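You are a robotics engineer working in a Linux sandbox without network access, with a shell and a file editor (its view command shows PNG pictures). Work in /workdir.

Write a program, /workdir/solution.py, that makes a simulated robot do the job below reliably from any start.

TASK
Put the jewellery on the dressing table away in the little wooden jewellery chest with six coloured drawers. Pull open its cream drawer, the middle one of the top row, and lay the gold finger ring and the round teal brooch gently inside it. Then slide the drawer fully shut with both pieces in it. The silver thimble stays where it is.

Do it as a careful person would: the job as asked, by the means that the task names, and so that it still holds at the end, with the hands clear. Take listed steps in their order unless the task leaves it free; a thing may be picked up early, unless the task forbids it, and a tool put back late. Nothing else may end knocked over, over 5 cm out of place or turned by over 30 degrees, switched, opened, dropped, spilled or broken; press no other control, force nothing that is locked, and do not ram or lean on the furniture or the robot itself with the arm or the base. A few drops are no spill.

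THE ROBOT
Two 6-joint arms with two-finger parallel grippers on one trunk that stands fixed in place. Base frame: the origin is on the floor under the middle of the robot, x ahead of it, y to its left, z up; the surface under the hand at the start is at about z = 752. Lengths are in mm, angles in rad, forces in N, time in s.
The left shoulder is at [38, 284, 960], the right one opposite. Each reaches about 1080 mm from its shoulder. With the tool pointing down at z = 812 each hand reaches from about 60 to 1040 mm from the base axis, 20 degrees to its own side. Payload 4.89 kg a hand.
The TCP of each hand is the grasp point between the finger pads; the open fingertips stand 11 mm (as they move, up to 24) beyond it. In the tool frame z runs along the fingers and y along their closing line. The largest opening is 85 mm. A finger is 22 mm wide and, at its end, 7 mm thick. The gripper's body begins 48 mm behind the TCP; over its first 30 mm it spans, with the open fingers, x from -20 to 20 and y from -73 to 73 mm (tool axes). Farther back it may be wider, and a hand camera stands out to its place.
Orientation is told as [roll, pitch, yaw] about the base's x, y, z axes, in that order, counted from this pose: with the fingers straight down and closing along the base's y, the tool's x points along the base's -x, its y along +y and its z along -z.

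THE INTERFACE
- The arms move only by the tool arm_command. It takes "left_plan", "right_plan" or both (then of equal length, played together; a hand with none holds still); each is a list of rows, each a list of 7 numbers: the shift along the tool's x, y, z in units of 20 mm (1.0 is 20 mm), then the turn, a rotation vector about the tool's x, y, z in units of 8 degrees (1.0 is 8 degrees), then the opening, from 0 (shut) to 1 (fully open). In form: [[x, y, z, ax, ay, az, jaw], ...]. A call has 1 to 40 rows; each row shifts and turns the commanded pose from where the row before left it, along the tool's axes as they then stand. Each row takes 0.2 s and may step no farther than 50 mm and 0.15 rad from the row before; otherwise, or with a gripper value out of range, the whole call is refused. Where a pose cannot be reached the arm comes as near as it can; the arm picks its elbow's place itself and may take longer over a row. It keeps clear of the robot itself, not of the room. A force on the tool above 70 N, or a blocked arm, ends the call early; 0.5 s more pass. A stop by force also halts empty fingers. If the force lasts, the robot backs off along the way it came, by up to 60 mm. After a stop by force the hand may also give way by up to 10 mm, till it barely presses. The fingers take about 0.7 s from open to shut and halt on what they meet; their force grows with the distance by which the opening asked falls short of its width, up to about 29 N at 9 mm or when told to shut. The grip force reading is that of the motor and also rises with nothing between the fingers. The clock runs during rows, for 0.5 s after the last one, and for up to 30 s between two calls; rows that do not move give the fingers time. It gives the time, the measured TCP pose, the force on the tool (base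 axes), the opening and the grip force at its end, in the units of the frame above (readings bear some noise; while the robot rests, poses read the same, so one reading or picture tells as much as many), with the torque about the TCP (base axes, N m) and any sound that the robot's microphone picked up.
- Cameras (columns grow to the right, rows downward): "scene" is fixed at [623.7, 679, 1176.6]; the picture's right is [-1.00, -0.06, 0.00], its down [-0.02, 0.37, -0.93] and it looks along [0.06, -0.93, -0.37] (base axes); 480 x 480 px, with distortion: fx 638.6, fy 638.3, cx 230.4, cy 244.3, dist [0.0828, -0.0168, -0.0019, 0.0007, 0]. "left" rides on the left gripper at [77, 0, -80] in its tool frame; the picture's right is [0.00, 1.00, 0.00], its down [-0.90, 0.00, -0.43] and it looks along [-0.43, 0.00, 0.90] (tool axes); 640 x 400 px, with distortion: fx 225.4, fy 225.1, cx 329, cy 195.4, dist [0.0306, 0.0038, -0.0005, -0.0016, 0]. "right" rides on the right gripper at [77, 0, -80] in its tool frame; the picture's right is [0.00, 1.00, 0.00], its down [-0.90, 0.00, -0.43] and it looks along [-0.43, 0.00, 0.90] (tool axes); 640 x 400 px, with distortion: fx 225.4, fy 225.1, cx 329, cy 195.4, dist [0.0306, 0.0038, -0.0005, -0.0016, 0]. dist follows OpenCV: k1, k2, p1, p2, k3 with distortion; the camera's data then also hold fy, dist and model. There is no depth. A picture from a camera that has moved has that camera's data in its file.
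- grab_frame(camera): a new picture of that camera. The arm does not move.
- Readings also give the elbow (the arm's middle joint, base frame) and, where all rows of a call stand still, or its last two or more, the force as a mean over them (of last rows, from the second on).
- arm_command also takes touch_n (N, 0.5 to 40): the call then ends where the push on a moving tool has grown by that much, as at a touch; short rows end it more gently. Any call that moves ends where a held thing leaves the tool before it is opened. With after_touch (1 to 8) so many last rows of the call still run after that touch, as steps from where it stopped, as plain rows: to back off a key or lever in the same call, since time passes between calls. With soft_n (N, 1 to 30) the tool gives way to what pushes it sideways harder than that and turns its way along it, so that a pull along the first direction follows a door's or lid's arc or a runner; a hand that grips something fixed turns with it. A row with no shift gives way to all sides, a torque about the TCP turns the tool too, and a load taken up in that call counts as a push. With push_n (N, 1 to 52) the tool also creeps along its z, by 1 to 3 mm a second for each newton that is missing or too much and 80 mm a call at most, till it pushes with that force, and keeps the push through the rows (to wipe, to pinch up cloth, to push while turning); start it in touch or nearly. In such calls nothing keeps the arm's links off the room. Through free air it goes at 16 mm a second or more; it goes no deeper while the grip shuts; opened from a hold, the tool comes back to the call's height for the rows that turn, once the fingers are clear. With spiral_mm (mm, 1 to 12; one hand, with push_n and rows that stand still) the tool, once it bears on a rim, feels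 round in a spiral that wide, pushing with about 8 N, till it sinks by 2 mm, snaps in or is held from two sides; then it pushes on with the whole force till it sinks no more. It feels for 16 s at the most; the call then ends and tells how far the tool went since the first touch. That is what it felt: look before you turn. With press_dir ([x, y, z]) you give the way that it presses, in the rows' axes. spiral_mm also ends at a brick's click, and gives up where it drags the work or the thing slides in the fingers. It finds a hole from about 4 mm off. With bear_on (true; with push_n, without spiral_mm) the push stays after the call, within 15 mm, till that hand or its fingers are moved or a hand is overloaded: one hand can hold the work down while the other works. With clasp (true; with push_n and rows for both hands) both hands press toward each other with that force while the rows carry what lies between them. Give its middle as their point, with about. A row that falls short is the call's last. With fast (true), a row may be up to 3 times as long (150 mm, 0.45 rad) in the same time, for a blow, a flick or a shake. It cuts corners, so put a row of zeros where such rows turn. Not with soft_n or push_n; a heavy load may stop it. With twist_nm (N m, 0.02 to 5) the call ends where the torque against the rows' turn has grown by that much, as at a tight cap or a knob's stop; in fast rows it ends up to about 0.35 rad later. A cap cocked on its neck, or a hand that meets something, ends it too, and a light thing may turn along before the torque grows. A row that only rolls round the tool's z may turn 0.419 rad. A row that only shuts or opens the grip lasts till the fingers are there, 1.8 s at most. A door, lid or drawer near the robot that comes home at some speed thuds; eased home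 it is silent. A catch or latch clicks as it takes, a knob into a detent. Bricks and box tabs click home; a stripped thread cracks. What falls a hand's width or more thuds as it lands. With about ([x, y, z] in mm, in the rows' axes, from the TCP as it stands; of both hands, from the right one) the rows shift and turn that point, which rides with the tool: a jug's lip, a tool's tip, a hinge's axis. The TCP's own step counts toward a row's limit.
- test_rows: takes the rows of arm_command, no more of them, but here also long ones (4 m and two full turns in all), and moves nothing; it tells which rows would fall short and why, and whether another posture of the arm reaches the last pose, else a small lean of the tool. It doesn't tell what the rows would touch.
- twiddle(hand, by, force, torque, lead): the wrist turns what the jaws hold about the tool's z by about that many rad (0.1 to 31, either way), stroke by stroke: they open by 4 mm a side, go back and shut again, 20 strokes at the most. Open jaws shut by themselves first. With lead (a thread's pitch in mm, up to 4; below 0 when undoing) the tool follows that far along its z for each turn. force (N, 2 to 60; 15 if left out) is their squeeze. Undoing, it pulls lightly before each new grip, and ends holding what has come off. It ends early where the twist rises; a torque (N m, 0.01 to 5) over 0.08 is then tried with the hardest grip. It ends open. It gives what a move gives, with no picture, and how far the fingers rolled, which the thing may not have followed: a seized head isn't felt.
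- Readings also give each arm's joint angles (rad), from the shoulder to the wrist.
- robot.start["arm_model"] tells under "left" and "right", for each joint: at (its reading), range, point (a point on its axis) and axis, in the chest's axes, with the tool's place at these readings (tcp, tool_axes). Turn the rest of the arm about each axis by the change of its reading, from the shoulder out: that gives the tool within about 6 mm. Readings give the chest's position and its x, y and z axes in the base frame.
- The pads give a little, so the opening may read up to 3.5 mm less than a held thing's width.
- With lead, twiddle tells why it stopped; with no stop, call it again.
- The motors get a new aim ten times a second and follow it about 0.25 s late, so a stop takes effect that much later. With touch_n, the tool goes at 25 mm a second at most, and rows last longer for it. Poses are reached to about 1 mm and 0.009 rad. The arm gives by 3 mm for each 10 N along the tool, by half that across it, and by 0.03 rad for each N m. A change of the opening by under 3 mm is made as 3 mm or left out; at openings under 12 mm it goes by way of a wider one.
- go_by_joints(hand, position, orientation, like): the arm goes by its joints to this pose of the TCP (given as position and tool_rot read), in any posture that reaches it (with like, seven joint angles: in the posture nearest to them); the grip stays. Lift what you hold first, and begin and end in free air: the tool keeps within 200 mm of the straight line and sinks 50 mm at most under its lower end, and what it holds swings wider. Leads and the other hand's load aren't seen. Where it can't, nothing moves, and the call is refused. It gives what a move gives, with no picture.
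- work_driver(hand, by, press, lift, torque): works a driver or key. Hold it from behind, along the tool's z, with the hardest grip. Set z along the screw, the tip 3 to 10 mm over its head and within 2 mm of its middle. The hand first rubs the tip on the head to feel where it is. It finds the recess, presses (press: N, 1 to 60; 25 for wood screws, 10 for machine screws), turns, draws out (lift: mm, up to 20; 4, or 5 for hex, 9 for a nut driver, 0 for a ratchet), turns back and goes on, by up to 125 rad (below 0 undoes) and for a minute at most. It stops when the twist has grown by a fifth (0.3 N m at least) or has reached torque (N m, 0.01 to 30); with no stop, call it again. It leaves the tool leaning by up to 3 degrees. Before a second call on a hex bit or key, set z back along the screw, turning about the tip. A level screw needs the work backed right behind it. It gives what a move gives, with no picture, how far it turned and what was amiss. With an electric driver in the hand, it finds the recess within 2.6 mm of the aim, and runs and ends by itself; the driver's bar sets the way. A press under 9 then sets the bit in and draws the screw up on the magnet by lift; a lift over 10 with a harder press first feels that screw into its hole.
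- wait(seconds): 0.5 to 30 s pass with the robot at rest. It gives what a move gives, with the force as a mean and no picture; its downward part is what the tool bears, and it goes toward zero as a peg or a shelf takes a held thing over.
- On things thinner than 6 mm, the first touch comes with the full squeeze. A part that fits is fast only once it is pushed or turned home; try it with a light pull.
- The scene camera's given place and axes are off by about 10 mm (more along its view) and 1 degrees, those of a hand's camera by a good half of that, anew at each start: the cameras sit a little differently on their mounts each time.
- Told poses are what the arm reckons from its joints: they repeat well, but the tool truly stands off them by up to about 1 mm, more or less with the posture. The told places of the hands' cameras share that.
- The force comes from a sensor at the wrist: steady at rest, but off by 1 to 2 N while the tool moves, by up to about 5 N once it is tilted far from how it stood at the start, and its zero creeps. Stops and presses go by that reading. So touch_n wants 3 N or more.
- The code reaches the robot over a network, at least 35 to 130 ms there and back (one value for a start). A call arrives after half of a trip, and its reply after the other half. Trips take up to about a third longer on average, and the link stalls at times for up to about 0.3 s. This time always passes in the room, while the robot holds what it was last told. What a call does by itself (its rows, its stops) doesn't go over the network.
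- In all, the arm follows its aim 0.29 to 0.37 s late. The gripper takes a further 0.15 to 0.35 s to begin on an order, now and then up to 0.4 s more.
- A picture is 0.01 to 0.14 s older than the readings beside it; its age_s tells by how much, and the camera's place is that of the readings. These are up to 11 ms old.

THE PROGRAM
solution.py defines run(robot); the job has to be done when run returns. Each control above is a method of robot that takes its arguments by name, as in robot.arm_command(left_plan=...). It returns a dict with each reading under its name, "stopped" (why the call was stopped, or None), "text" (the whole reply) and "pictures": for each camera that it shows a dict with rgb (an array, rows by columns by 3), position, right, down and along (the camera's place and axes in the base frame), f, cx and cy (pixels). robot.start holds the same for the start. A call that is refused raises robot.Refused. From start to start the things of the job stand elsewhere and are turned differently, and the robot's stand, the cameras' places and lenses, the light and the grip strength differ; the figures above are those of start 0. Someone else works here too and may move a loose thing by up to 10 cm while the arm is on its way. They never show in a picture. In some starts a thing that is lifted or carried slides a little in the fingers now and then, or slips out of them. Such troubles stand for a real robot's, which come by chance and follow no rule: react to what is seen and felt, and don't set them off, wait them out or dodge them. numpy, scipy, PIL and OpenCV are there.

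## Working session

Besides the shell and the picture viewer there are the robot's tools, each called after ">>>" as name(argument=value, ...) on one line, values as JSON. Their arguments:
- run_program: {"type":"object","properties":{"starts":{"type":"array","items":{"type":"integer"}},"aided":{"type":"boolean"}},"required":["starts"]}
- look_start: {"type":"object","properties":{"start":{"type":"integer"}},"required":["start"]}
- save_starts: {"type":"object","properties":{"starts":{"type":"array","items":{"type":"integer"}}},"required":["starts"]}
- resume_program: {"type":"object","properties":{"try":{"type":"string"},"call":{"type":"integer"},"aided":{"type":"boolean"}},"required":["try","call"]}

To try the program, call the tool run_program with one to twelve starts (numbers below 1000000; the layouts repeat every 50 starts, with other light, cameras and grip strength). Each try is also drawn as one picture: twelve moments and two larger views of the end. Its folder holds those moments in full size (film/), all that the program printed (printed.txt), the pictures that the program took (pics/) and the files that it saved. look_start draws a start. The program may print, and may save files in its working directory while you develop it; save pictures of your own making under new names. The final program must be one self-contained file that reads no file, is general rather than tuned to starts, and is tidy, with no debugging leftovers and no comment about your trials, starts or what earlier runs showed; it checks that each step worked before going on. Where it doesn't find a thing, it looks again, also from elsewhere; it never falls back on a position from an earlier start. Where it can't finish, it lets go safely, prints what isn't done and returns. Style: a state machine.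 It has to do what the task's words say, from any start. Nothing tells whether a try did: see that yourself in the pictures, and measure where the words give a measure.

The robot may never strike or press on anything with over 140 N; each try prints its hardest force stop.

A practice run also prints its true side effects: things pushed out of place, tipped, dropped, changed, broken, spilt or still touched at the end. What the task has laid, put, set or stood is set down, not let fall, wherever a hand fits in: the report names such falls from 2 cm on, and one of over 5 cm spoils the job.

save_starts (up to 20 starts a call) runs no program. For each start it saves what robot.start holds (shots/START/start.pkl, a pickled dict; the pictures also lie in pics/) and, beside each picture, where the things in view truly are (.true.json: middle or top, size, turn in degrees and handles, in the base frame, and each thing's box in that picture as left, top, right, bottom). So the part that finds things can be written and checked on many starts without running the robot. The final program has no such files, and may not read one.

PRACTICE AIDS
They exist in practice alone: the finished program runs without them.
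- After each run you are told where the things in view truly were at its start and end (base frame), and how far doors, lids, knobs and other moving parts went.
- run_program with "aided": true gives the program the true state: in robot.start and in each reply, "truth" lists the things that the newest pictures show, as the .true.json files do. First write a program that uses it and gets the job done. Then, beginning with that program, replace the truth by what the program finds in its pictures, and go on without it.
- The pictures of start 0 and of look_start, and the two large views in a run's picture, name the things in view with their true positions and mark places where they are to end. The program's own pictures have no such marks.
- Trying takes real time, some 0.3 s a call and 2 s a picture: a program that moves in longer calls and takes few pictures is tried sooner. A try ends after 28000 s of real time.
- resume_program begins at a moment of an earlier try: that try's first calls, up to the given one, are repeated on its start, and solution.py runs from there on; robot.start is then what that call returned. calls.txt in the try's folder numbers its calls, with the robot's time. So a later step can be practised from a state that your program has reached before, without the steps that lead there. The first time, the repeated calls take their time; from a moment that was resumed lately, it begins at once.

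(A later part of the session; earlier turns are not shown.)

```bash
cd /workdir; cat build.sh; wc parts/*.py debug_part.py; cat parts/1_head.py parts/2_chest.py
```

```text
#!/bin/bash
cd /workdir; cat parts/*.py > solution.py; [ "$1" = final ] || cat debug_part.py >> solution.py; python3 -m py_compile solution.py && wc -l solution.py
  123   651  4549 parts/1_head.py
  213  1446 11718 parts/2_chest.py
  103   670  5576 parts/3_pieces.py
  186  1305 10393 parts/4_plan.py
  457  2311 22262 parts/5_job.py
   39   318  2392 debug_part.py
 1121  6701 56890 total
"""Put the ring and the brooch away in the cream drawer of the jewellery chest.

Lengths are in mm and angles in rad. A tool pose is [x, y, z, yaw, tilt] in the base frame; with a
positive tilt the fingers point ahead of the hand. The chest's own frame has its origin on the table
under the middle of the shut drawer fronts, a pointing into the chest, b to the left and z up.
"""
import itertools
from collections import Counter, namedtuple

import cv2
import numpy as np
from scipy.ndimage import map_coordinates
from scipy.optimize import least_squares
from scipy.spatial.transform import Rotation

TABLE_Z = 752.0

# The chest, in its own frame.
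FRONT_HALF = np.array([3.0, 38.0, 26.3])
FRONTS = {"teal": (85, 96), "pink": (-85, 96), "yellow": (85, 34), "blue": (0, 34), "green": (-85, 34)}
CARCASS = ((7, -130, 0), (148, 130, 130))
KNOB_Z, KNOB_LENGTH, KNOB_WIDTH = 96.0, 22.0, 14.0
DRAWER_FLOOR, DRAWER_RIM = 72.0, 109.0
PULL = 98.0

# What the arms keep out of, with a margin, in the frame of the chest as first found.
KEEP_OUT = np.array([((156, -2000, -800), (600, 2000, 2000)),    # wall
                     ((-415, 205, -800), (600, 2000, 2000)),     # wardrobe
                     ((-10, -530, 0), (160, -285, 268)),         # mirror
                     ((-25, -480, 0), (160, -330, 20)),          # mirror's foot
                     ((60, -278, 0), (160, -192, 105))], float)  # bottle
TABLE_A, TABLE_B = (-300, 150), (-600, 220)

# Hue, its tolerance (degrees) and the least saturation of each paint.
PAINTS = {"teal": (183, 17, 0.33), "pink": (347, 19, 0.16), "yellow": (47, 8, 0.62),
          "blue": (221, 19, 0.30), "green": (112, 36, 0.22)}

Piece = namedtuple("Piece", "width height")
PIECES = {"ring": Piece(20.0, 4.0), "brooch": Piece(28.0, 10.0)}

# The gripper and its camera, in the tool frame.
FULL_OPEN = 85.0
PAD_HALF = 11.0
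TOOL_DOWN = np.diag([-1.0, 1.0, -1.0])
CAMERA_AT = np.array([77.0, 0.0, -80.0])
CAMERA_AXES = np.array([[0.0, 1.0, 0.0], [-0.903, 0.0, -0.4297], [-0.4297, 0.0, 0.903]])

# Openings beyond a thing's width, and distances for the ways in and out.
KNOB_OPENING, GRASP_PLAY, RELEASE_PLAY = 40.0, 16.0, 6.0
HOVER, ENTRY, DRAWER_ENTRY = 45.0, 150.0, 80.0
LEAST_GAP = 4.0
SPACING = 32.0

UP = np.array([0.0, 0.0, 1.0])


class CannotFinish(Exception):
    """The job cannot be carried on safely."""


# ---------------------------------------------------------------- geometry

def grid(*axes):
    """All combinations of the given values, one to a row."""
    return np.stack(np.meshgrid(*axes, indexing="ij"), -1).reshape(-1, len(axes)).astype(float)


def unit(v):
    return v / np.linalg.norm(v, axis=-1, keepdims=True)


def tool_axes(pose):
    """The tool's axes, as the columns of a matrix, for one pose or for many."""
    pose = np.asarray(pose, float)
    angles = np.stack([-pose[..., 4], pose[..., 3]], -1)
    return Rotation.from_euler("yz", angles).as_matrix() @ TOOL_DOWN


def tip_length(width):
    """How far the fingertips stand beyond the TCP at this opening."""
    return np.sqrt(57.5 ** 2 - (width / 2 - 5.5) ** 2) - 33.3


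def pose_with(point, in_tool, yaw, tilt):
    """The pose that puts a point of the tool at a point of the base frame."""
    pose = np.r_[point, yaw, tilt]
    pose[:3] -= tool_axes(pose) @ in_tool
    return pose


def shifted(pose, by):
    return pose + np.r_[by, 0.0, 0.0]


class Frame:
    """A level frame: an origin and a yaw."""

    def __init__(self, x, y, z, yaw):
        self.values = np.array([x, y, z, yaw], float)
        self.origin, self.yaw = self.values[:3], yaw
        self.axes = Rotation.from_rotvec(UP * yaw).as_matrix()

    def base(self, local):
        return self.origin + np.asarray(local, float) @ self.axes.T

    def local(self, base):
        return (np.asarray(base, float) - self.origin) @ self.axes

    def pose(self, a, b, z, yaw=0.0, tilt=0.0):
        return np.r_[self.base([a, b, z]), self.yaw + yaw, tilt]


def chest_boxes(drawer_out):
    """The chest as (low corner, high corner) boxes; the last is the tray of the cream drawer."""
    knob, (thick, wide, high) = KNOB_WIDTH / 2, FRONT_HALF
    boxes = [CARCASS]
    for a, b, z in [(0, b, z) for b, z in FRONTS.values()] + [(-drawer_out, 0, KNOB_Z)]:
        boxes.append(((a, b - wide, z - high), (a + 2 * thick, b + wide, z + high)))
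        boxes.append(((a - KNOB_LENGTH, b - knob, z - knob), (a, b + knob, z + knob)))
    boxes.append(((-drawer_out, -wide, KNOB_Z - high), (CARCASS[0][0], wide, DRAWER_RIM)))
    return np.array(boxes, float)


# ---------------------------------------------------------------- seeing the chest

class View:
    """One picture with its camera. A mount is the camera's shift and turn from its told place."""

    def __init__(self, picture, mount=(0.0,) * 6, opening=FULL_OPEN):
        self.picture, self.mount, self.opening = picture, np.asarray(mount), opening
        self.position = np.asarray(picture["position"], float)
        self.axes = np.array([picture["right"], picture["down"], picture["along"]], float)
        self.focal = np.array([picture["f"], picture.get("fy", picture["f"])])
        self.centre = np.array([picture["cx"], picture["cy"]])
        self.dist = np.asarray(picture.get("dist", np.zeros(5)), float)
        self.rgb = cv2.GaussianBlur(np.asarray(picture["rgb"], np.float32) / 255, (0, 0), 0.7)
        hue, saturation, value = cv2.split(cv2.cvtColor(self.rgb, cv2.COLOR_RGB2HSV))
        self.masks = {name: ((abs((hue - mean + 180) % 360 - 180) < spread) & (saturation > least)
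                             & (value > 0.08)).astype(np.float32)
                      for name, (mean, spread, least) in PAINTS.items()}
        self.masks["finger"] = ((value < 0.2) | (saturation < 0.2) & (value < 0.5)).astype(np.float32)

    def from_tool(self, points):
        """Base coordinates of points of the tool that carries this camera."""
        return self.position + (np.asarray(points) - CAMERA_AT) @ CAMERA_AXES.T @ self.axes

    def eye(self):
        return self.position + self.mount[:3] @ self.axes

    def project(self, points, mount=None):
        mount = self.mount if mount is None else mount
        q = ((points - self.position) @ self.axes.T - mount[:3]) @ Rotation.from_rotvec(mount[3:]).as_matrix()
        depth = np.maximum(q[..., 2], 1.0)
        x, y = np.clip(q[..., 0] / depth, -3, 3), np.clip(q[..., 1] / depth, -3, 3)
        k1, k2, p1, p2, k3 = self.dist
        r = np.minimum(x * x + y * y, 4.0)
        gain = 1 + r * (k1 + r * (k2 + r * k3))
        return self.centre + self.focal * np.stack([x * gain + 2 * p1 * x * y + p2 * (r + 2 * x * x),
                                                    y * gain + 2 * p2 * x * y + p1 * (r + 2 * y * y)], -1)

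    def at_height(self, pixel, z):
        """Where a pixel's ray meets a level plane, or None."""
        flat = cv2.undistortPoints(((pixel - self.centre) / self.focal).reshape(1, 1, 2), np.eye(3), self.dist)
        ray = Rotation.from_rotvec(self.mount[3:]).apply(np.r_[flat.ravel(), 1.0]) @ self.axes
        reach = (z - self.eye()[2]) / ray[2] if ray[2] < 0 else np.inf
        return self.eye() + reach * ray if 0 < reach < 2500 else None


def sample(image, pixels, outside=0.0):
    return map_coordinates(image, [pixels[..., 1], pixels[..., 0]], order=1, cval=outside)


def front_centre(name):
    return np.array([FRONT_HALF[0], *FRONTS[name]], float)


def pattern_scores(view, frames):
    """For each row of [x, y, z, yaw]: about how many coloured fronts the picture shows in place."""
    inside = grid([0], np.linspace(-0.85, 0.85, 6), [-0.75, -0.4, 0.75])
    around = np.r_[grid([0], [-1.25, 1.25], [-0.6, 0, 0.6]), grid([0], [-0.6, 0, 0.6], [-1.4, 1.5])]
    cos, sin = np.cos(frames[:, 3:]), np.sin(frames[:, 3:])
    total = np.zeros(len(frames))
    for name, (b, z) in FRONTS.items():
        for spots, weight in ((inside, 1.0), (around, -1.0)):
            local = spots * FRONT_HALF + [0, b, z]
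            points = frames[:, None, :3] + np.stack([-sin * local[:, 1], cos * local[:, 1], 0 * cos + local[:, 2]], -1)
            total += weight * sample(view.masks[name], view.project(points)).mean(1)
    to_eye = unit(view.eye() - frames[:, :3] - UP * 65)
    facing = -(to_eye[:, 0] * cos[:, 0] + to_eye[:, 1] * sin[:, 0])
    return total * np.clip(facing / 0.3, 0, 1)


def spot_chest(view):
    """The chest's rough frame from its pattern of colours, and a score (5 at best)."""
    guesses = []
    for name, (b, z) in FRONTS.items():
        _, _, stats, centres = cv2.connectedComponentsWithStats(view.masks[name].astype(np.uint8))
        for i in 1 + np.argsort(-stats[1:, cv2.CC_STAT_AREA])[:4]:
            point = view.at_height(centres[i], TABLE_Z + z)
            if point is not None and stats[i, cv2.CC_STAT_AREA] >= 30:
                guesses += [[point[0] + b * np.sin(yaw), point[1] - b * np.cos(yaw), TABLE_Z, yaw]
                            for yaw in np.radians(np.arange(-120, 121, 5))]
    if not guesses:
        return None, 0.0
    guesses = np.array(guesses)
    steps = grid(*[[-1, 0, 1]] * 4) * [1, 1, 0.4, 0.005]
    best, best_score = None, 0.0
    for guess in guesses[np.argsort(-pattern_scores(view, guesses))[:6]]:
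        for size in (12, 12, 12, 8, 8, 8, 4, 4, 4, 2, 2):
            tries = guess + size * steps
            scores = pattern_scores(view, tries) - 0.1 * ((tries[:, 2] - TABLE_Z) / 10) ** 2
            guess = tries[scores.argmax()]
        if scores.max() > best_score:
            best, best_score = Frame(*guess), scores.max()
    return best, best_score


def box_outline(eye, centre, half, count=7):
    """Points on the outline of a box as seen from the eye, and the direction of the edge at each."""
    side = (eye - centre) / half
    points, directions = [], []
    for axis in range(3):
        i, j = [k for k in range(3) if k != axis]
        for si, sj in itertools.product((-1, 1), repeat=2):
            if half[axis] > 10 and (side[i] * si > 1) != (side[j] * sj > 1):
                edge = np.zeros((count, 3))
                edge[:, axis], edge[:, i], edge[:, j] = np.linspace(-0.8, 0.8, count), si, sj
                points.append(centre + edge * half)
                directions.append(np.tile(np.eye(3)[axis], (count, 1)))
    return np.concatenate(points), np.concatenate(directions)


def pad_outline():
    """Points on the outline of the open finger pads, the edges' directions, and points within the pads."""
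    half, tip, face = 9.8, 11.3, FULL_OPEN / 2
    rows = []
    for side in (-1, 1):
        within = (0, side * (face + 3), tip - 15)
        rows += [((x, side * face, tip), (1, 0, 0), within) for x in np.linspace(-7, 7, 4)]
        rows += [((-half, side * face, tip - z), (0, 0, 1), within) for z in np.linspace(4, 34, 6)]
        rows += [((half, side * (face + y), tip), (0, 1, 0), within) for y in (2.0, 3.2, 4.5)]
    return np.array(rows, float).transpose(1, 0, 2)


def outward_normals(view, points, directions, within, mount=None):
    pixels = view.project(points, mount)
    normals = unit((view.project(points + directions, mount) - pixels)[..., ::-1] * [1, -1] + 1e-9)
    return pixels, normals * np.sign(((pixels - view.project(within, mount)) * normals).sum(-1, keepdims=True))


def find_edges(view, name, pixels, normals, reach):
    """Where a colour ends along each normal, within so many pixels. Gives the edges and which were found."""
    offsets = np.arange(-reach - 2, reach + 2.01, 0.5)
    lines = pixels[:, None] + offsets[:, None] * normals[:, None]
    end = np.cumsum(sample(view.masks[name], lines) - 0.5, 1).argmax(1)[:, None]
    colours = np.stack([sample(view.rgb[..., c], lines, np.nan) for c in range(3)], -1)
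    slope = np.linalg.norm(np.gradient(colours, axis=1), axis=2)
    found = np.isfinite(slope).all(1) & (end[:, 0] >= 4) & (end[:, 0] < len(offsets) - 4)
    slope, index = np.nan_to_num(slope), np.arange(len(offsets))
    near = slope * (abs(index - end) <= 3)
    peak = near.max(1, keepdims=True)
    weights = np.maximum(slope - peak / 2, 0) * (abs(index - near.argmax(1)[:, None]) <= 3) + 1e-9
    return pixels + normals * (weights @ offsets / weights.sum(1))[:, None], found & (peak[:, 0] > 0.012)


def rough_mount(views):
    """The camera's shift on its mount, from where the dark finger pads stand in the pictures."""
    view = views[0]
    light = np.log(np.max([v.rgb[..., 0] for v in views], 0) + 0.05)
    points, directions, within = pad_outline()
    points = view.from_tool(points)
    _, normals = outward_normals(view, points, view.from_tool(directions + CAMERA_AT) - view.position,
                                 view.from_tool(within), np.zeros(6))
    shifts = grid(np.arange(-18, 18.1), np.arange(-18, 18.1), np.arange(-18, 18.1, 2))
    pixels = view.project(points - (shifts @ view.axes)[:, None], np.zeros(6))
    contrast = np.clip(sample(light, pixels + 1.5 * normals) - sample(light, pixels - 1.5 * normals), -0.3, 0.7)
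    return np.r_[shifts[contrast.mean(1).argmax()], 0.0, 0.0, 0.0]


def fit_chest(views, chest, mount, calibrate=False):
    """Fit the outlines of the coloured fronts; to calibrate, also the finger pads, the mount and the height.

    Gives the chest, the mount and the number of the fronts' edge points that agree with them.
    """
    values = np.r_[chest.values, mount]
    free = np.arange(10) if calibrate else np.array([0, 1, 3])
    prior = np.r_[values[:2], TABLE_Z, values[3], np.zeros(6)][free]
    spread = np.array([15, 15, 1.5, 0.05, 6, 6, 6, 0.01, 0.01, 0.01])[free]
    pads, pad_directions, pad_within = pad_outline()
    agreeing = 0
    for reach in (10, 6, 4, 3):
        frame, edges = Frame(*values[:4]), []
        for view in views:
            outlines = []
            for name in FRONTS:
                points, directions = box_outline(frame.local(view.eye()), front_centre(name), FRONT_HALF)
                outlines.append((name, points, frame.base(points), directions @ frame.axes.T,
                                 frame.base(front_centre(name))))
            if calibrate:
                points = view.from_tool(pads)
                outlines.append(("finger", points, points, view.from_tool(pads + pad_directions) - points,
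                                 view.from_tool(pad_within)))
            for name, points, *outline in outlines:
                pixels, normals = outward_normals(view, *outline, values[4:])
                seen, found = find_edges(view, name, pixels, normals, min(reach, 4) if name == "finger" else reach)
                edges.append((view, name != "finger", points[found], seen[found], normals[found]))

        def misfit(chosen):
            trial = values.copy()
            trial[free] = chosen
            place = Frame(*trial[:4])
            return [((view.project(place.base(points) if on_chest else points, trial[4:]) - seen) * normals).sum(1)
                    for view, on_chest, points, seen, normals in edges]

        values[free] = least_squares(lambda x: np.concatenate([*misfit(x), (x - prior) / spread]), values[free],
                                     loss="soft_l1" if reach > 6 else "cauchy", f_scale=max(0.8, reach / 5),
                                     x_scale=spread, max_nfev=30).x
        agreeing = sum((abs(errors) < 1.5).sum() for errors, edge in zip(misfit(values[free]), edges) if edge[1])
    return Frame(*values[:4]), values[4:], agreeing


def measure_drawer(view, chest):
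    """How far the cream drawer stands out: where the outline of its pale front fits best. Also the contrast."""
    pale = np.log(view.rgb[..., 2] + 0.04)
    hidden = finger_mask(view)
    outs, contrasts = np.arange(-4, PULL + 8, 0.5), []
    for out in outs:
        centre = np.array([FRONT_HALF[0] - out, 0, KNOB_Z])
        points, directions = box_outline(chest.local(view.eye()), centre, FRONT_HALF, 12)
        pixels, normals = outward_normals(view, chest.base(points), directions @ chest.axes.T, chest.base(centre))
        inner, outer = (sample(pale, pixels + side * normals, np.nan) for side in (-1.5, 1.5))
        step = np.nan_to_num(np.tanh(inner - outer)) * (sample(hidden, pixels, 1.0) == 0)
        contrasts.append(step.mean())
    return outs[np.argmax(contrasts)], max(contrasts)
```

```bash
cd /workdir; cat parts/3_pieces.py parts/4_plan.py
```

```text
# ---------------------------------------------------------------- seeing the pieces

Sighting = namedtuple("Sighting", "score point")


def fill_hull(mask, pixels):
    cv2.fillConvexPoly(mask, cv2.convexHull(np.clip(pixels, -3000, 3000).round().astype(np.int32)), 1.0)


def finger_mask(view):
    """The part of a hand camera's picture that its own gripper hides."""
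    mask = np.zeros(view.rgb.shape[:2], np.float32)
    face, tip = view.opening / 2, tip_length(view.opening)
    for side in (-1, 1):
        pad = grid([-12, 12], [side * (face - 1), side * (face + 15)], [tip + 1, tip - 40])
        links = np.r_[grid([-15, 15], [side * face, side * (face + 34)], [tip - 42]),
                      grid([-21, 21], [side * 5, side * 75], [-62])]
        for points in (pad, links):
            fill_hull(mask, view.project(view.from_tool(points)))
    fill_hull(mask, view.project(view.from_tool(grid([-22, 22], [-45, 45], [-46, -65]))))
    return mask


def chest_mask(view, chest, drawer_out):
    """The part of a picture that the chest hides; with None, what its top hides of the drawer's floor."""
    mask = np.zeros(view.rgb.shape[:2], np.float32)
    top = np.array([[(*CARCASS[0][:2], CARCASS[1][2]), CARCASS[1]]], float)
    for low, high in top if drawer_out is None else chest_boxes(drawer_out):
        fill_hull(mask, view.project(chest.base(grid(*zip(low - 2, high + 2)))))
    return mask


def circle_means(image, radii, sectors):
    """The mean of the image over each sector of a circular band round every pixel."""
    size = int(radii[1]) + 1
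    y, x = np.mgrid[-size:size + 1, -size:size + 1]
    band = np.clip(np.minimum(np.hypot(x, y) - radii[0], radii[1] - np.hypot(x, y)) + 0.5, 0, 1)
    sector = (np.arctan2(y, x) / (2 * np.pi) * sectors + 0.5) % sectors // 1
    kernels = [(band * (sector == s)).astype(np.float32) for s in range(sectors)]
    return np.array([cv2.filter2D(image, -1, k / k.sum(), borderType=cv2.BORDER_REPLICATE) for k in kernels])


class TopView:
    """A level patch of a picture, redrawn from straight above with one pixel to the millimetre."""

    def __init__(self, view, frame, a_range, b_range, z, hidden):
        self.frame, self.eye = frame, frame.local(view.eye())
        a, b = np.arange(*a_range, dtype=float), np.arange(*b_range, dtype=float)
        self.corner = np.array([a[0], b[0], z])
        pixels = view.project(frame.base(grid(a, b, [z]))).reshape(len(a), len(b), 2).astype(np.float32)
        self.rgb = cv2.remap(view.rgb, pixels, None, cv2.INTER_LINEAR, borderMode=cv2.BORDER_REPLICATE)
        self.shown = (cv2.remap(1 - hidden, pixels, None, cv2.INTER_NEAREST) > 0).astype(np.float32)
        red, green, blue = cv2.split(np.log(self.rgb + 0.05))
        self.light, self.warmth, self.gold = green, red - blue, 2.5 * green - 1.5 * red - blue
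        self.teal = green - red

    def point(self, row, column, height=0.0):
        """The base point under a pixel, for a thing that stands so much higher than the patch."""
        spot = self.corner + [row, column, 0.0]
        spot[:2] += (self.eye - spot)[:2] * height / (self.eye[2] - spot[2])
        return self.frame.base(spot)

    def find(self, name, ignored=(), on_wood=True):
        """The place that looks most like the piece, leaving out the ignored places."""
        scores, height = (self.ring_scores(), 0.0) if name == "ring" else (self.brooch_scores(), 4.0)
        scores *= circle_means(self.shown, (0, 11), 1)[0] > 0.85
        if on_wood:
            scores *= self.on_wood(PIECES[name].width / 2 + np.array([4, 10]))
        rows, columns = np.indices(scores.shape)
        for point in ignored:
            row, column, _ = self.frame.local(point) - self.corner
            scores[np.hypot(rows - row, columns - column) < 12] = 0
        row, column = np.unravel_index(scores.argmax(), scores.shape)
        weights = np.maximum(scores - 0.7 * scores.max(), 0) * (np.hypot(rows - row, columns - column) < 6) + 1e-12
        return Sighting(float(scores.max()), self.point(np.average(rows, weights=weights),
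                                                        np.average(columns, weights=weights), height))

    def on_wood(self, radii):
        """Whether most of a band round each pixel shows bare wood."""
        wood = (self.warmth > 0.12) & (self.teal < 0) & (self.teal > -0.62)
        return circle_means(wood * self.shown, radii, 1)[0] > 0.55

    def ring_scores(self):
        """How much more golden a band of the ring's size is than what lies within and round it."""
        band = circle_means(self.gold, (7, 9.5), 8)
        outer = np.median(circle_means(self.gold, (13.5, 16.5), 8), 0)
        inner = circle_means(self.gold, (0, 3.5), 1)[0]
        evenly = np.sort(band, 0)[1:5].mean(0)
        return np.minimum(evenly - outer, 1.5 * (band.mean(0) - inner))

    def brooch_scores(self):
        """How well a teal disc with no teal round it fits."""
        teal = np.clip((self.teal + 0.05) / 0.25, 0, 1) * (self.warmth < 0)
        return circle_means(teal, (0, 10), 1)[0] - 2 * circle_means(teal, (15, 19), 1)[0]

    def small_things(self):
        """Places of small things that are greyer than the wood round them."""
        grey = np.median(circle_means(self.warmth, (22, 27), 8), 0) - circle_means(self.warmth, (0, 5), 1)[0]
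        grey *= self.on_wood((22, 27)) * (circle_means(self.shown, (0, 11), 1)[0] > 0.85)
        peaks = (grey > 0.2) & (grey == cv2.dilate(grey, np.ones((31, 31))))
        return [self.point(row, column, 13.0) for row, column in np.argwhere(peaks)]


# ---------------------------------------------------------------- planning

Plan = namedtuple("Plan", "score pose")


def hand_balls(opening):
    """The gripper, its camera and the last joint as rows of x, y, z and radius in the tool frame."""
    tip, face = tip_length(opening), opening / 2
    balls = [(0, 0, -80, 30), (0, 0, -115, 40), (0, 0, -155, 42), (0, 0, -200, 45), (0, 0, -245, 58),
             (-48, 0, -118, 28), (84, 0, -94, 26), (55, 0, -115, 15)]
    for side, flank in itertools.product((-1, 1), repeat=2):
        for up, half, thick in ((6, 11, 13), (14, 11, 14), (22, 11, 14), (30, 11, 14), (38, 12.5, 15),
                                (45, 13.5, 28), (52, 15, 33), (60, 16.5, 36), (70, 18, 40)):
            balls.append((flank * (half - 7), side * min(face + thick - 7, 66), tip - up, 7))
            if up > 40:
                balls.append((flank * (half - 7), side * face, tip - up, 7))
        balls += [(flank * 4, side * 55, -66, 16), (flank * 4, side * 30, -66, 16)]
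    return np.array(balls, float)


def box_gaps(balls, frame, boxes):
    """The least gap between balls (last axis: x, y, z, radius) and boxes, for each pose."""
    points = frame.local(balls[..., :3])[..., None, :]
    outside = np.maximum(boxes[:, 0] - points, points - boxes[:, 1])
    gaps = np.linalg.norm(np.maximum(outside, 0), axis=-1) + np.minimum(outside.max(-1), 0)
    return (gaps.min(-1) - balls[..., 3]).min(-1)


def backed_off(pose, by):
    """The pose drawn back along its fingers."""
    pose = np.array(pose, float)
    pose[..., :3] -= by * tool_axes(pose)[..., 2]
    return pose


def line(start, end, count):
    return start + np.linspace(0, 1, count)[:, None] * (end - start)


class Arm:
    """Where the links of one arm lie for given tool poses."""

    def __init__(self, start, name):
        model = start["arm_model"][name]
        points, axes, tcp = (np.array(model[key], float) for key in ("point", "axis", "tcp"))
        self.name, self.root = name, np.asarray(start["chest position"]) + points[0]
        self.offsets = (points - points[0]) @ axes[1]
        flat = points - self.offsets[:, None] * axes[1]
        self.upper, self.fore = np.linalg.norm(flat[3] - flat[2]), np.linalg.norm(flat[4] - flat[3])
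        self.wrist = abs((tcp - points[5]) @ axes[5])
        self.tool = abs((tcp - points[5]) @ axes[6])

    def balls(self, poses, opening):
        """Balls that cover arm and hand, and how much reach is to spare, for each pose."""
        poses = np.atleast_2d(poses)
        axes = tool_axes(poses)
        knuckle = poses[:, :3] - self.tool * axes[..., 2] - self.root
        heading = (np.arctan2(knuckle[:, 1], knuckle[:, 0])
                   - np.arcsin(np.clip(self.offsets[5] / np.hypot(knuckle[:, 0], knuckle[:, 1]), -1, 1)))
        ahead = np.c_[np.cos(heading), np.sin(heading), 0 * heading]
        across = np.cross(UP, ahead)
        outer = unit(np.cross(axes[..., 2], across))
        wrist = knuckle - self.wrist * outer - self.offsets[5] * across
        span = np.linalg.norm(wrist, axis=1)
        rise = (np.arctan2(wrist[:, 2], (wrist * ahead).sum(1))
                + np.arccos(np.clip((self.upper ** 2 + span ** 2 - self.fore ** 2) / (2 * self.upper * span), -1, 1)))
        elbow = self.upper * (np.cos(rise)[:, None] * ahead + np.sin(rise)[:, None] * UP)
        side = across * np.sign(self.offsets[5])
        links = [(knuckle - back * outer, 50) for back in (50, 100, 125)]
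        links += [(wrist + out * side, 50) for out in (-15, 40, 90)]
        links += [(elbow + part * (wrist - elbow) + 7 * side, 48) for part in np.linspace(0.12, 0.88, 7)]
        links += [(elbow + out * side, 65) for out in (10, 75, 140)]
        links += [(part * elbow + 138 * side, 60) for part in (0.5, 0.75)]
        hand = hand_balls(opening)
        centres = np.concatenate([self.root + np.stack([centre for centre, _ in links], 1),
                                  poses[:, None, :3] + hand[:, :3] @ axes.transpose(0, 2, 1)], 1)
        radii = np.broadcast_to(np.r_[[radius for _, radius in links], hand[:, 3]], centres.shape[:2])
        return np.dstack([centres, radii]), self.upper + self.fore - 4.0 - span


class Planner:
    """Chooses poses and ways for one arm that are within reach and clear of the things round about."""

    def __init__(self, arm, room):
        self.arm, self.room = arm, room

    def gaps(self, poses, opening, *obstacles):
        """The clearance of each pose from the room and the (frame, boxes) given; below 0 out of reach."""
        balls, spare = self.arm.balls(poses, opening)
        gaps = np.min([box_gaps(balls, *obstacle) for obstacle in ((self.room, KEEP_OUT), *obstacles)], 0)
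        return np.where(spare < 0, np.minimum(gaps, spare), gaps)

    def approach_gaps(self, poses, opening, length, *obstacles):
        """The least clearance on the way in along the fingers."""
        return np.min([self.gaps(backed_off(poses, by), opening, *obstacles)
                       for by in np.array([0, 0.1, 0.25, 0.45, 0.7, 1]) * length], 0)

    def viewpoint(self, pose):
        """The pose, tilted no more than it takes to reach it."""
        poses = pose + np.radians(np.arange(0, 41, 4))[:, None] * [0, 0, 0, 0, 1]
        spare = self.arm.balls(poses, FULL_OPEN)[1]
        return poses[np.argmax(np.minimum(spare, 8))]

    def knob(self, chest, drawer_out):
        """A grip on the cream knob, with a tilt at which the arm can slide the drawer all the way."""
        tilts, pad = np.radians(np.arange(18, 46, 3)), [0, 0, tip_length(KNOB_WIDTH) - 9]

        def grips(out):
            return np.array([pose_with(chest.base([-out - 17, 0, KNOB_Z]), pad, chest.yaw, tilt) for tilt in tilts])

        gaps = np.min([self.approach_gaps(grips(out), KNOB_OPENING, 70) for out in (-10, PULL)], 0)
        scores = np.minimum(gaps, 30) - 10 * tilts
        return Plan(gaps[scores.argmax()], grips(drawer_out)[scores.argmax()])

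    def grasp(self, point, piece, *obstacles):
        """The best way to take a piece with the fingertips down on what it lies on."""
        opening = piece.width + GRASP_PLAY
        angles = np.radians(grid(np.arange(-90, 91, 15), [0, 6, 12, 18, 24, -6, -12]))
        poses = []
        for yaw, tilt in angles:
            corner = [PAD_HALF * np.sign(tilt), 0, tip_length(opening)]
            behind = np.sign(tilt) * np.interp(abs(tilt), np.radians([6, 12, 24]), [9, 4.5, 2])
            heading = self.room.yaw + yaw
            poses.append(pose_with(point - behind * np.array([np.cos(heading), np.sin(heading), 0]),
                                   corner, heading, tilt))
        gaps = self.approach_gaps(np.array(poses), opening, ENTRY, *obstacles)
        scores = np.minimum(gaps, 16) - 25 * abs(angles[:, 1]) - 1.5 * abs(angles[:, 0]) - 100 * (gaps < LEAST_GAP)
        return Plan(gaps[scores.argmax()], poses[scores.argmax()])

    def drawer_spots(self, chest, drawer_out, piece, held_at, held_tilt):
        """Depths along the open drawer at which a piece can be laid, with the least tilted pose for each."""
        cases = grid(np.arange(24 - drawer_out, 0, 2), np.radians(np.arange(0, 35, 2)))
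        poses = np.array([resting_pose(chest.base([a, 0, DRAWER_FLOOR]), chest.yaw, tilt, piece, held_at, held_tilt)
                          for a, tilt in cases])
        gaps = self.approach_gaps(poses, piece.width + RELEASE_PLAY, DRAWER_ENTRY,
                                  (chest, chest_boxes(drawer_out)[:-1]))
        costs = abs(cases[:, 1] - max(held_tilt, 0) / 2) + 100 * (gaps < LEAST_GAP)
        best = [min(np.flatnonzero(cases[:, 0] == a), key=costs.__getitem__) for a in np.unique(cases[:, 0])]
        return {cases[i, 0]: poses[i] for i in best if gaps[i] >= LEAST_GAP}

    def route(self, start, goal, opening, *obstacles):
        """Waypoints to the goal: straight if that is clear, otherwise over the top."""
        def raised(pose, height):
            return backed_off(pose, max(self.room.origin[2] + height - pose[2], 0) / np.cos(pose[4]))

        wanted = min(12.0, self.gaps([start, goal], opening, *obstacles).min() - 1)
        hub = self.viewpoint(self.room.pose(-170, -130, 290))
        ways = [[goal]]
        for height in (80, 175, 215):
            ways += [[raised(start, height), goal], [raised(goal, height), goal],
                     [raised(start, height), raised(goal, height), goal]]
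        ways += [[hub, goal], [raised(start, 175), hub, raised(goal, 175), goal]]
        best = Plan(-np.inf, None)
        for way in ways:
            poses = np.concatenate([line(p, q, 16) for p, q in zip([start] + way, way)])
            gap = self.gaps(poses, opening, *obstacles).min()
            if gap >= wanted:
                return way
            best = max(best, Plan(gap, way), key=lambda plan: plan.score)
        if best.score < min(wanted, 0) - 5:
            raise CannotFinish("there is no clear way for the arm")
        return best.pose

    def parking(self, start, other_balls):
        """A pose, a straight move away, in which this arm is out of the other one's way."""
        cases = grid([310, 370, 430], np.radians(np.arange(-60, 61, 12)), [1090, 1190, 1290])
        poses = [start] + [np.r_[self.arm.root[:2] + r * np.array([np.cos(a), np.sin(a)]), z, start[3], 0]
                           for r, a, z in cases]
        now, scores = self.gaps(start, FULL_OPEN)[0], []
        for pose in poses:
            balls = self.arm.balls(pose, FULL_OPEN)[0][0]
            apart = (np.linalg.norm(balls[:, None, :3] - other_balls[:, :3], axis=2)
                     - balls[:, None, 3] - other_balls[:, 3]).min()
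            way = self.gaps(line(start, pose, 12), FULL_OPEN).min()
            scores.append(min(apart, 90) + 5 * min(way - min(now, 30), 0) + min(pose[0] - 260, 0)
                          - 0.03 * np.linalg.norm(pose[:3] - start[:3]))
        return poses[int(np.argmax(scores))]


def resting_pose(point, yaw, tilt, piece, held_at, held_tilt):
    """The pose at which a held piece, or else a fingertip, just meets a level surface over the point."""
    pose = pose_with(point, held_at, yaw, tilt)
    corners = pose[:3] + grid([-PAD_HALF, PAD_HALF], [0], [tip_length(piece.width)]) @ tool_axes(pose).T
    return shifted(pose, UP * max(point[2] - corners[:, 2].min(), piece.width / 2 * abs(np.sin(tilt - held_tilt))))
```

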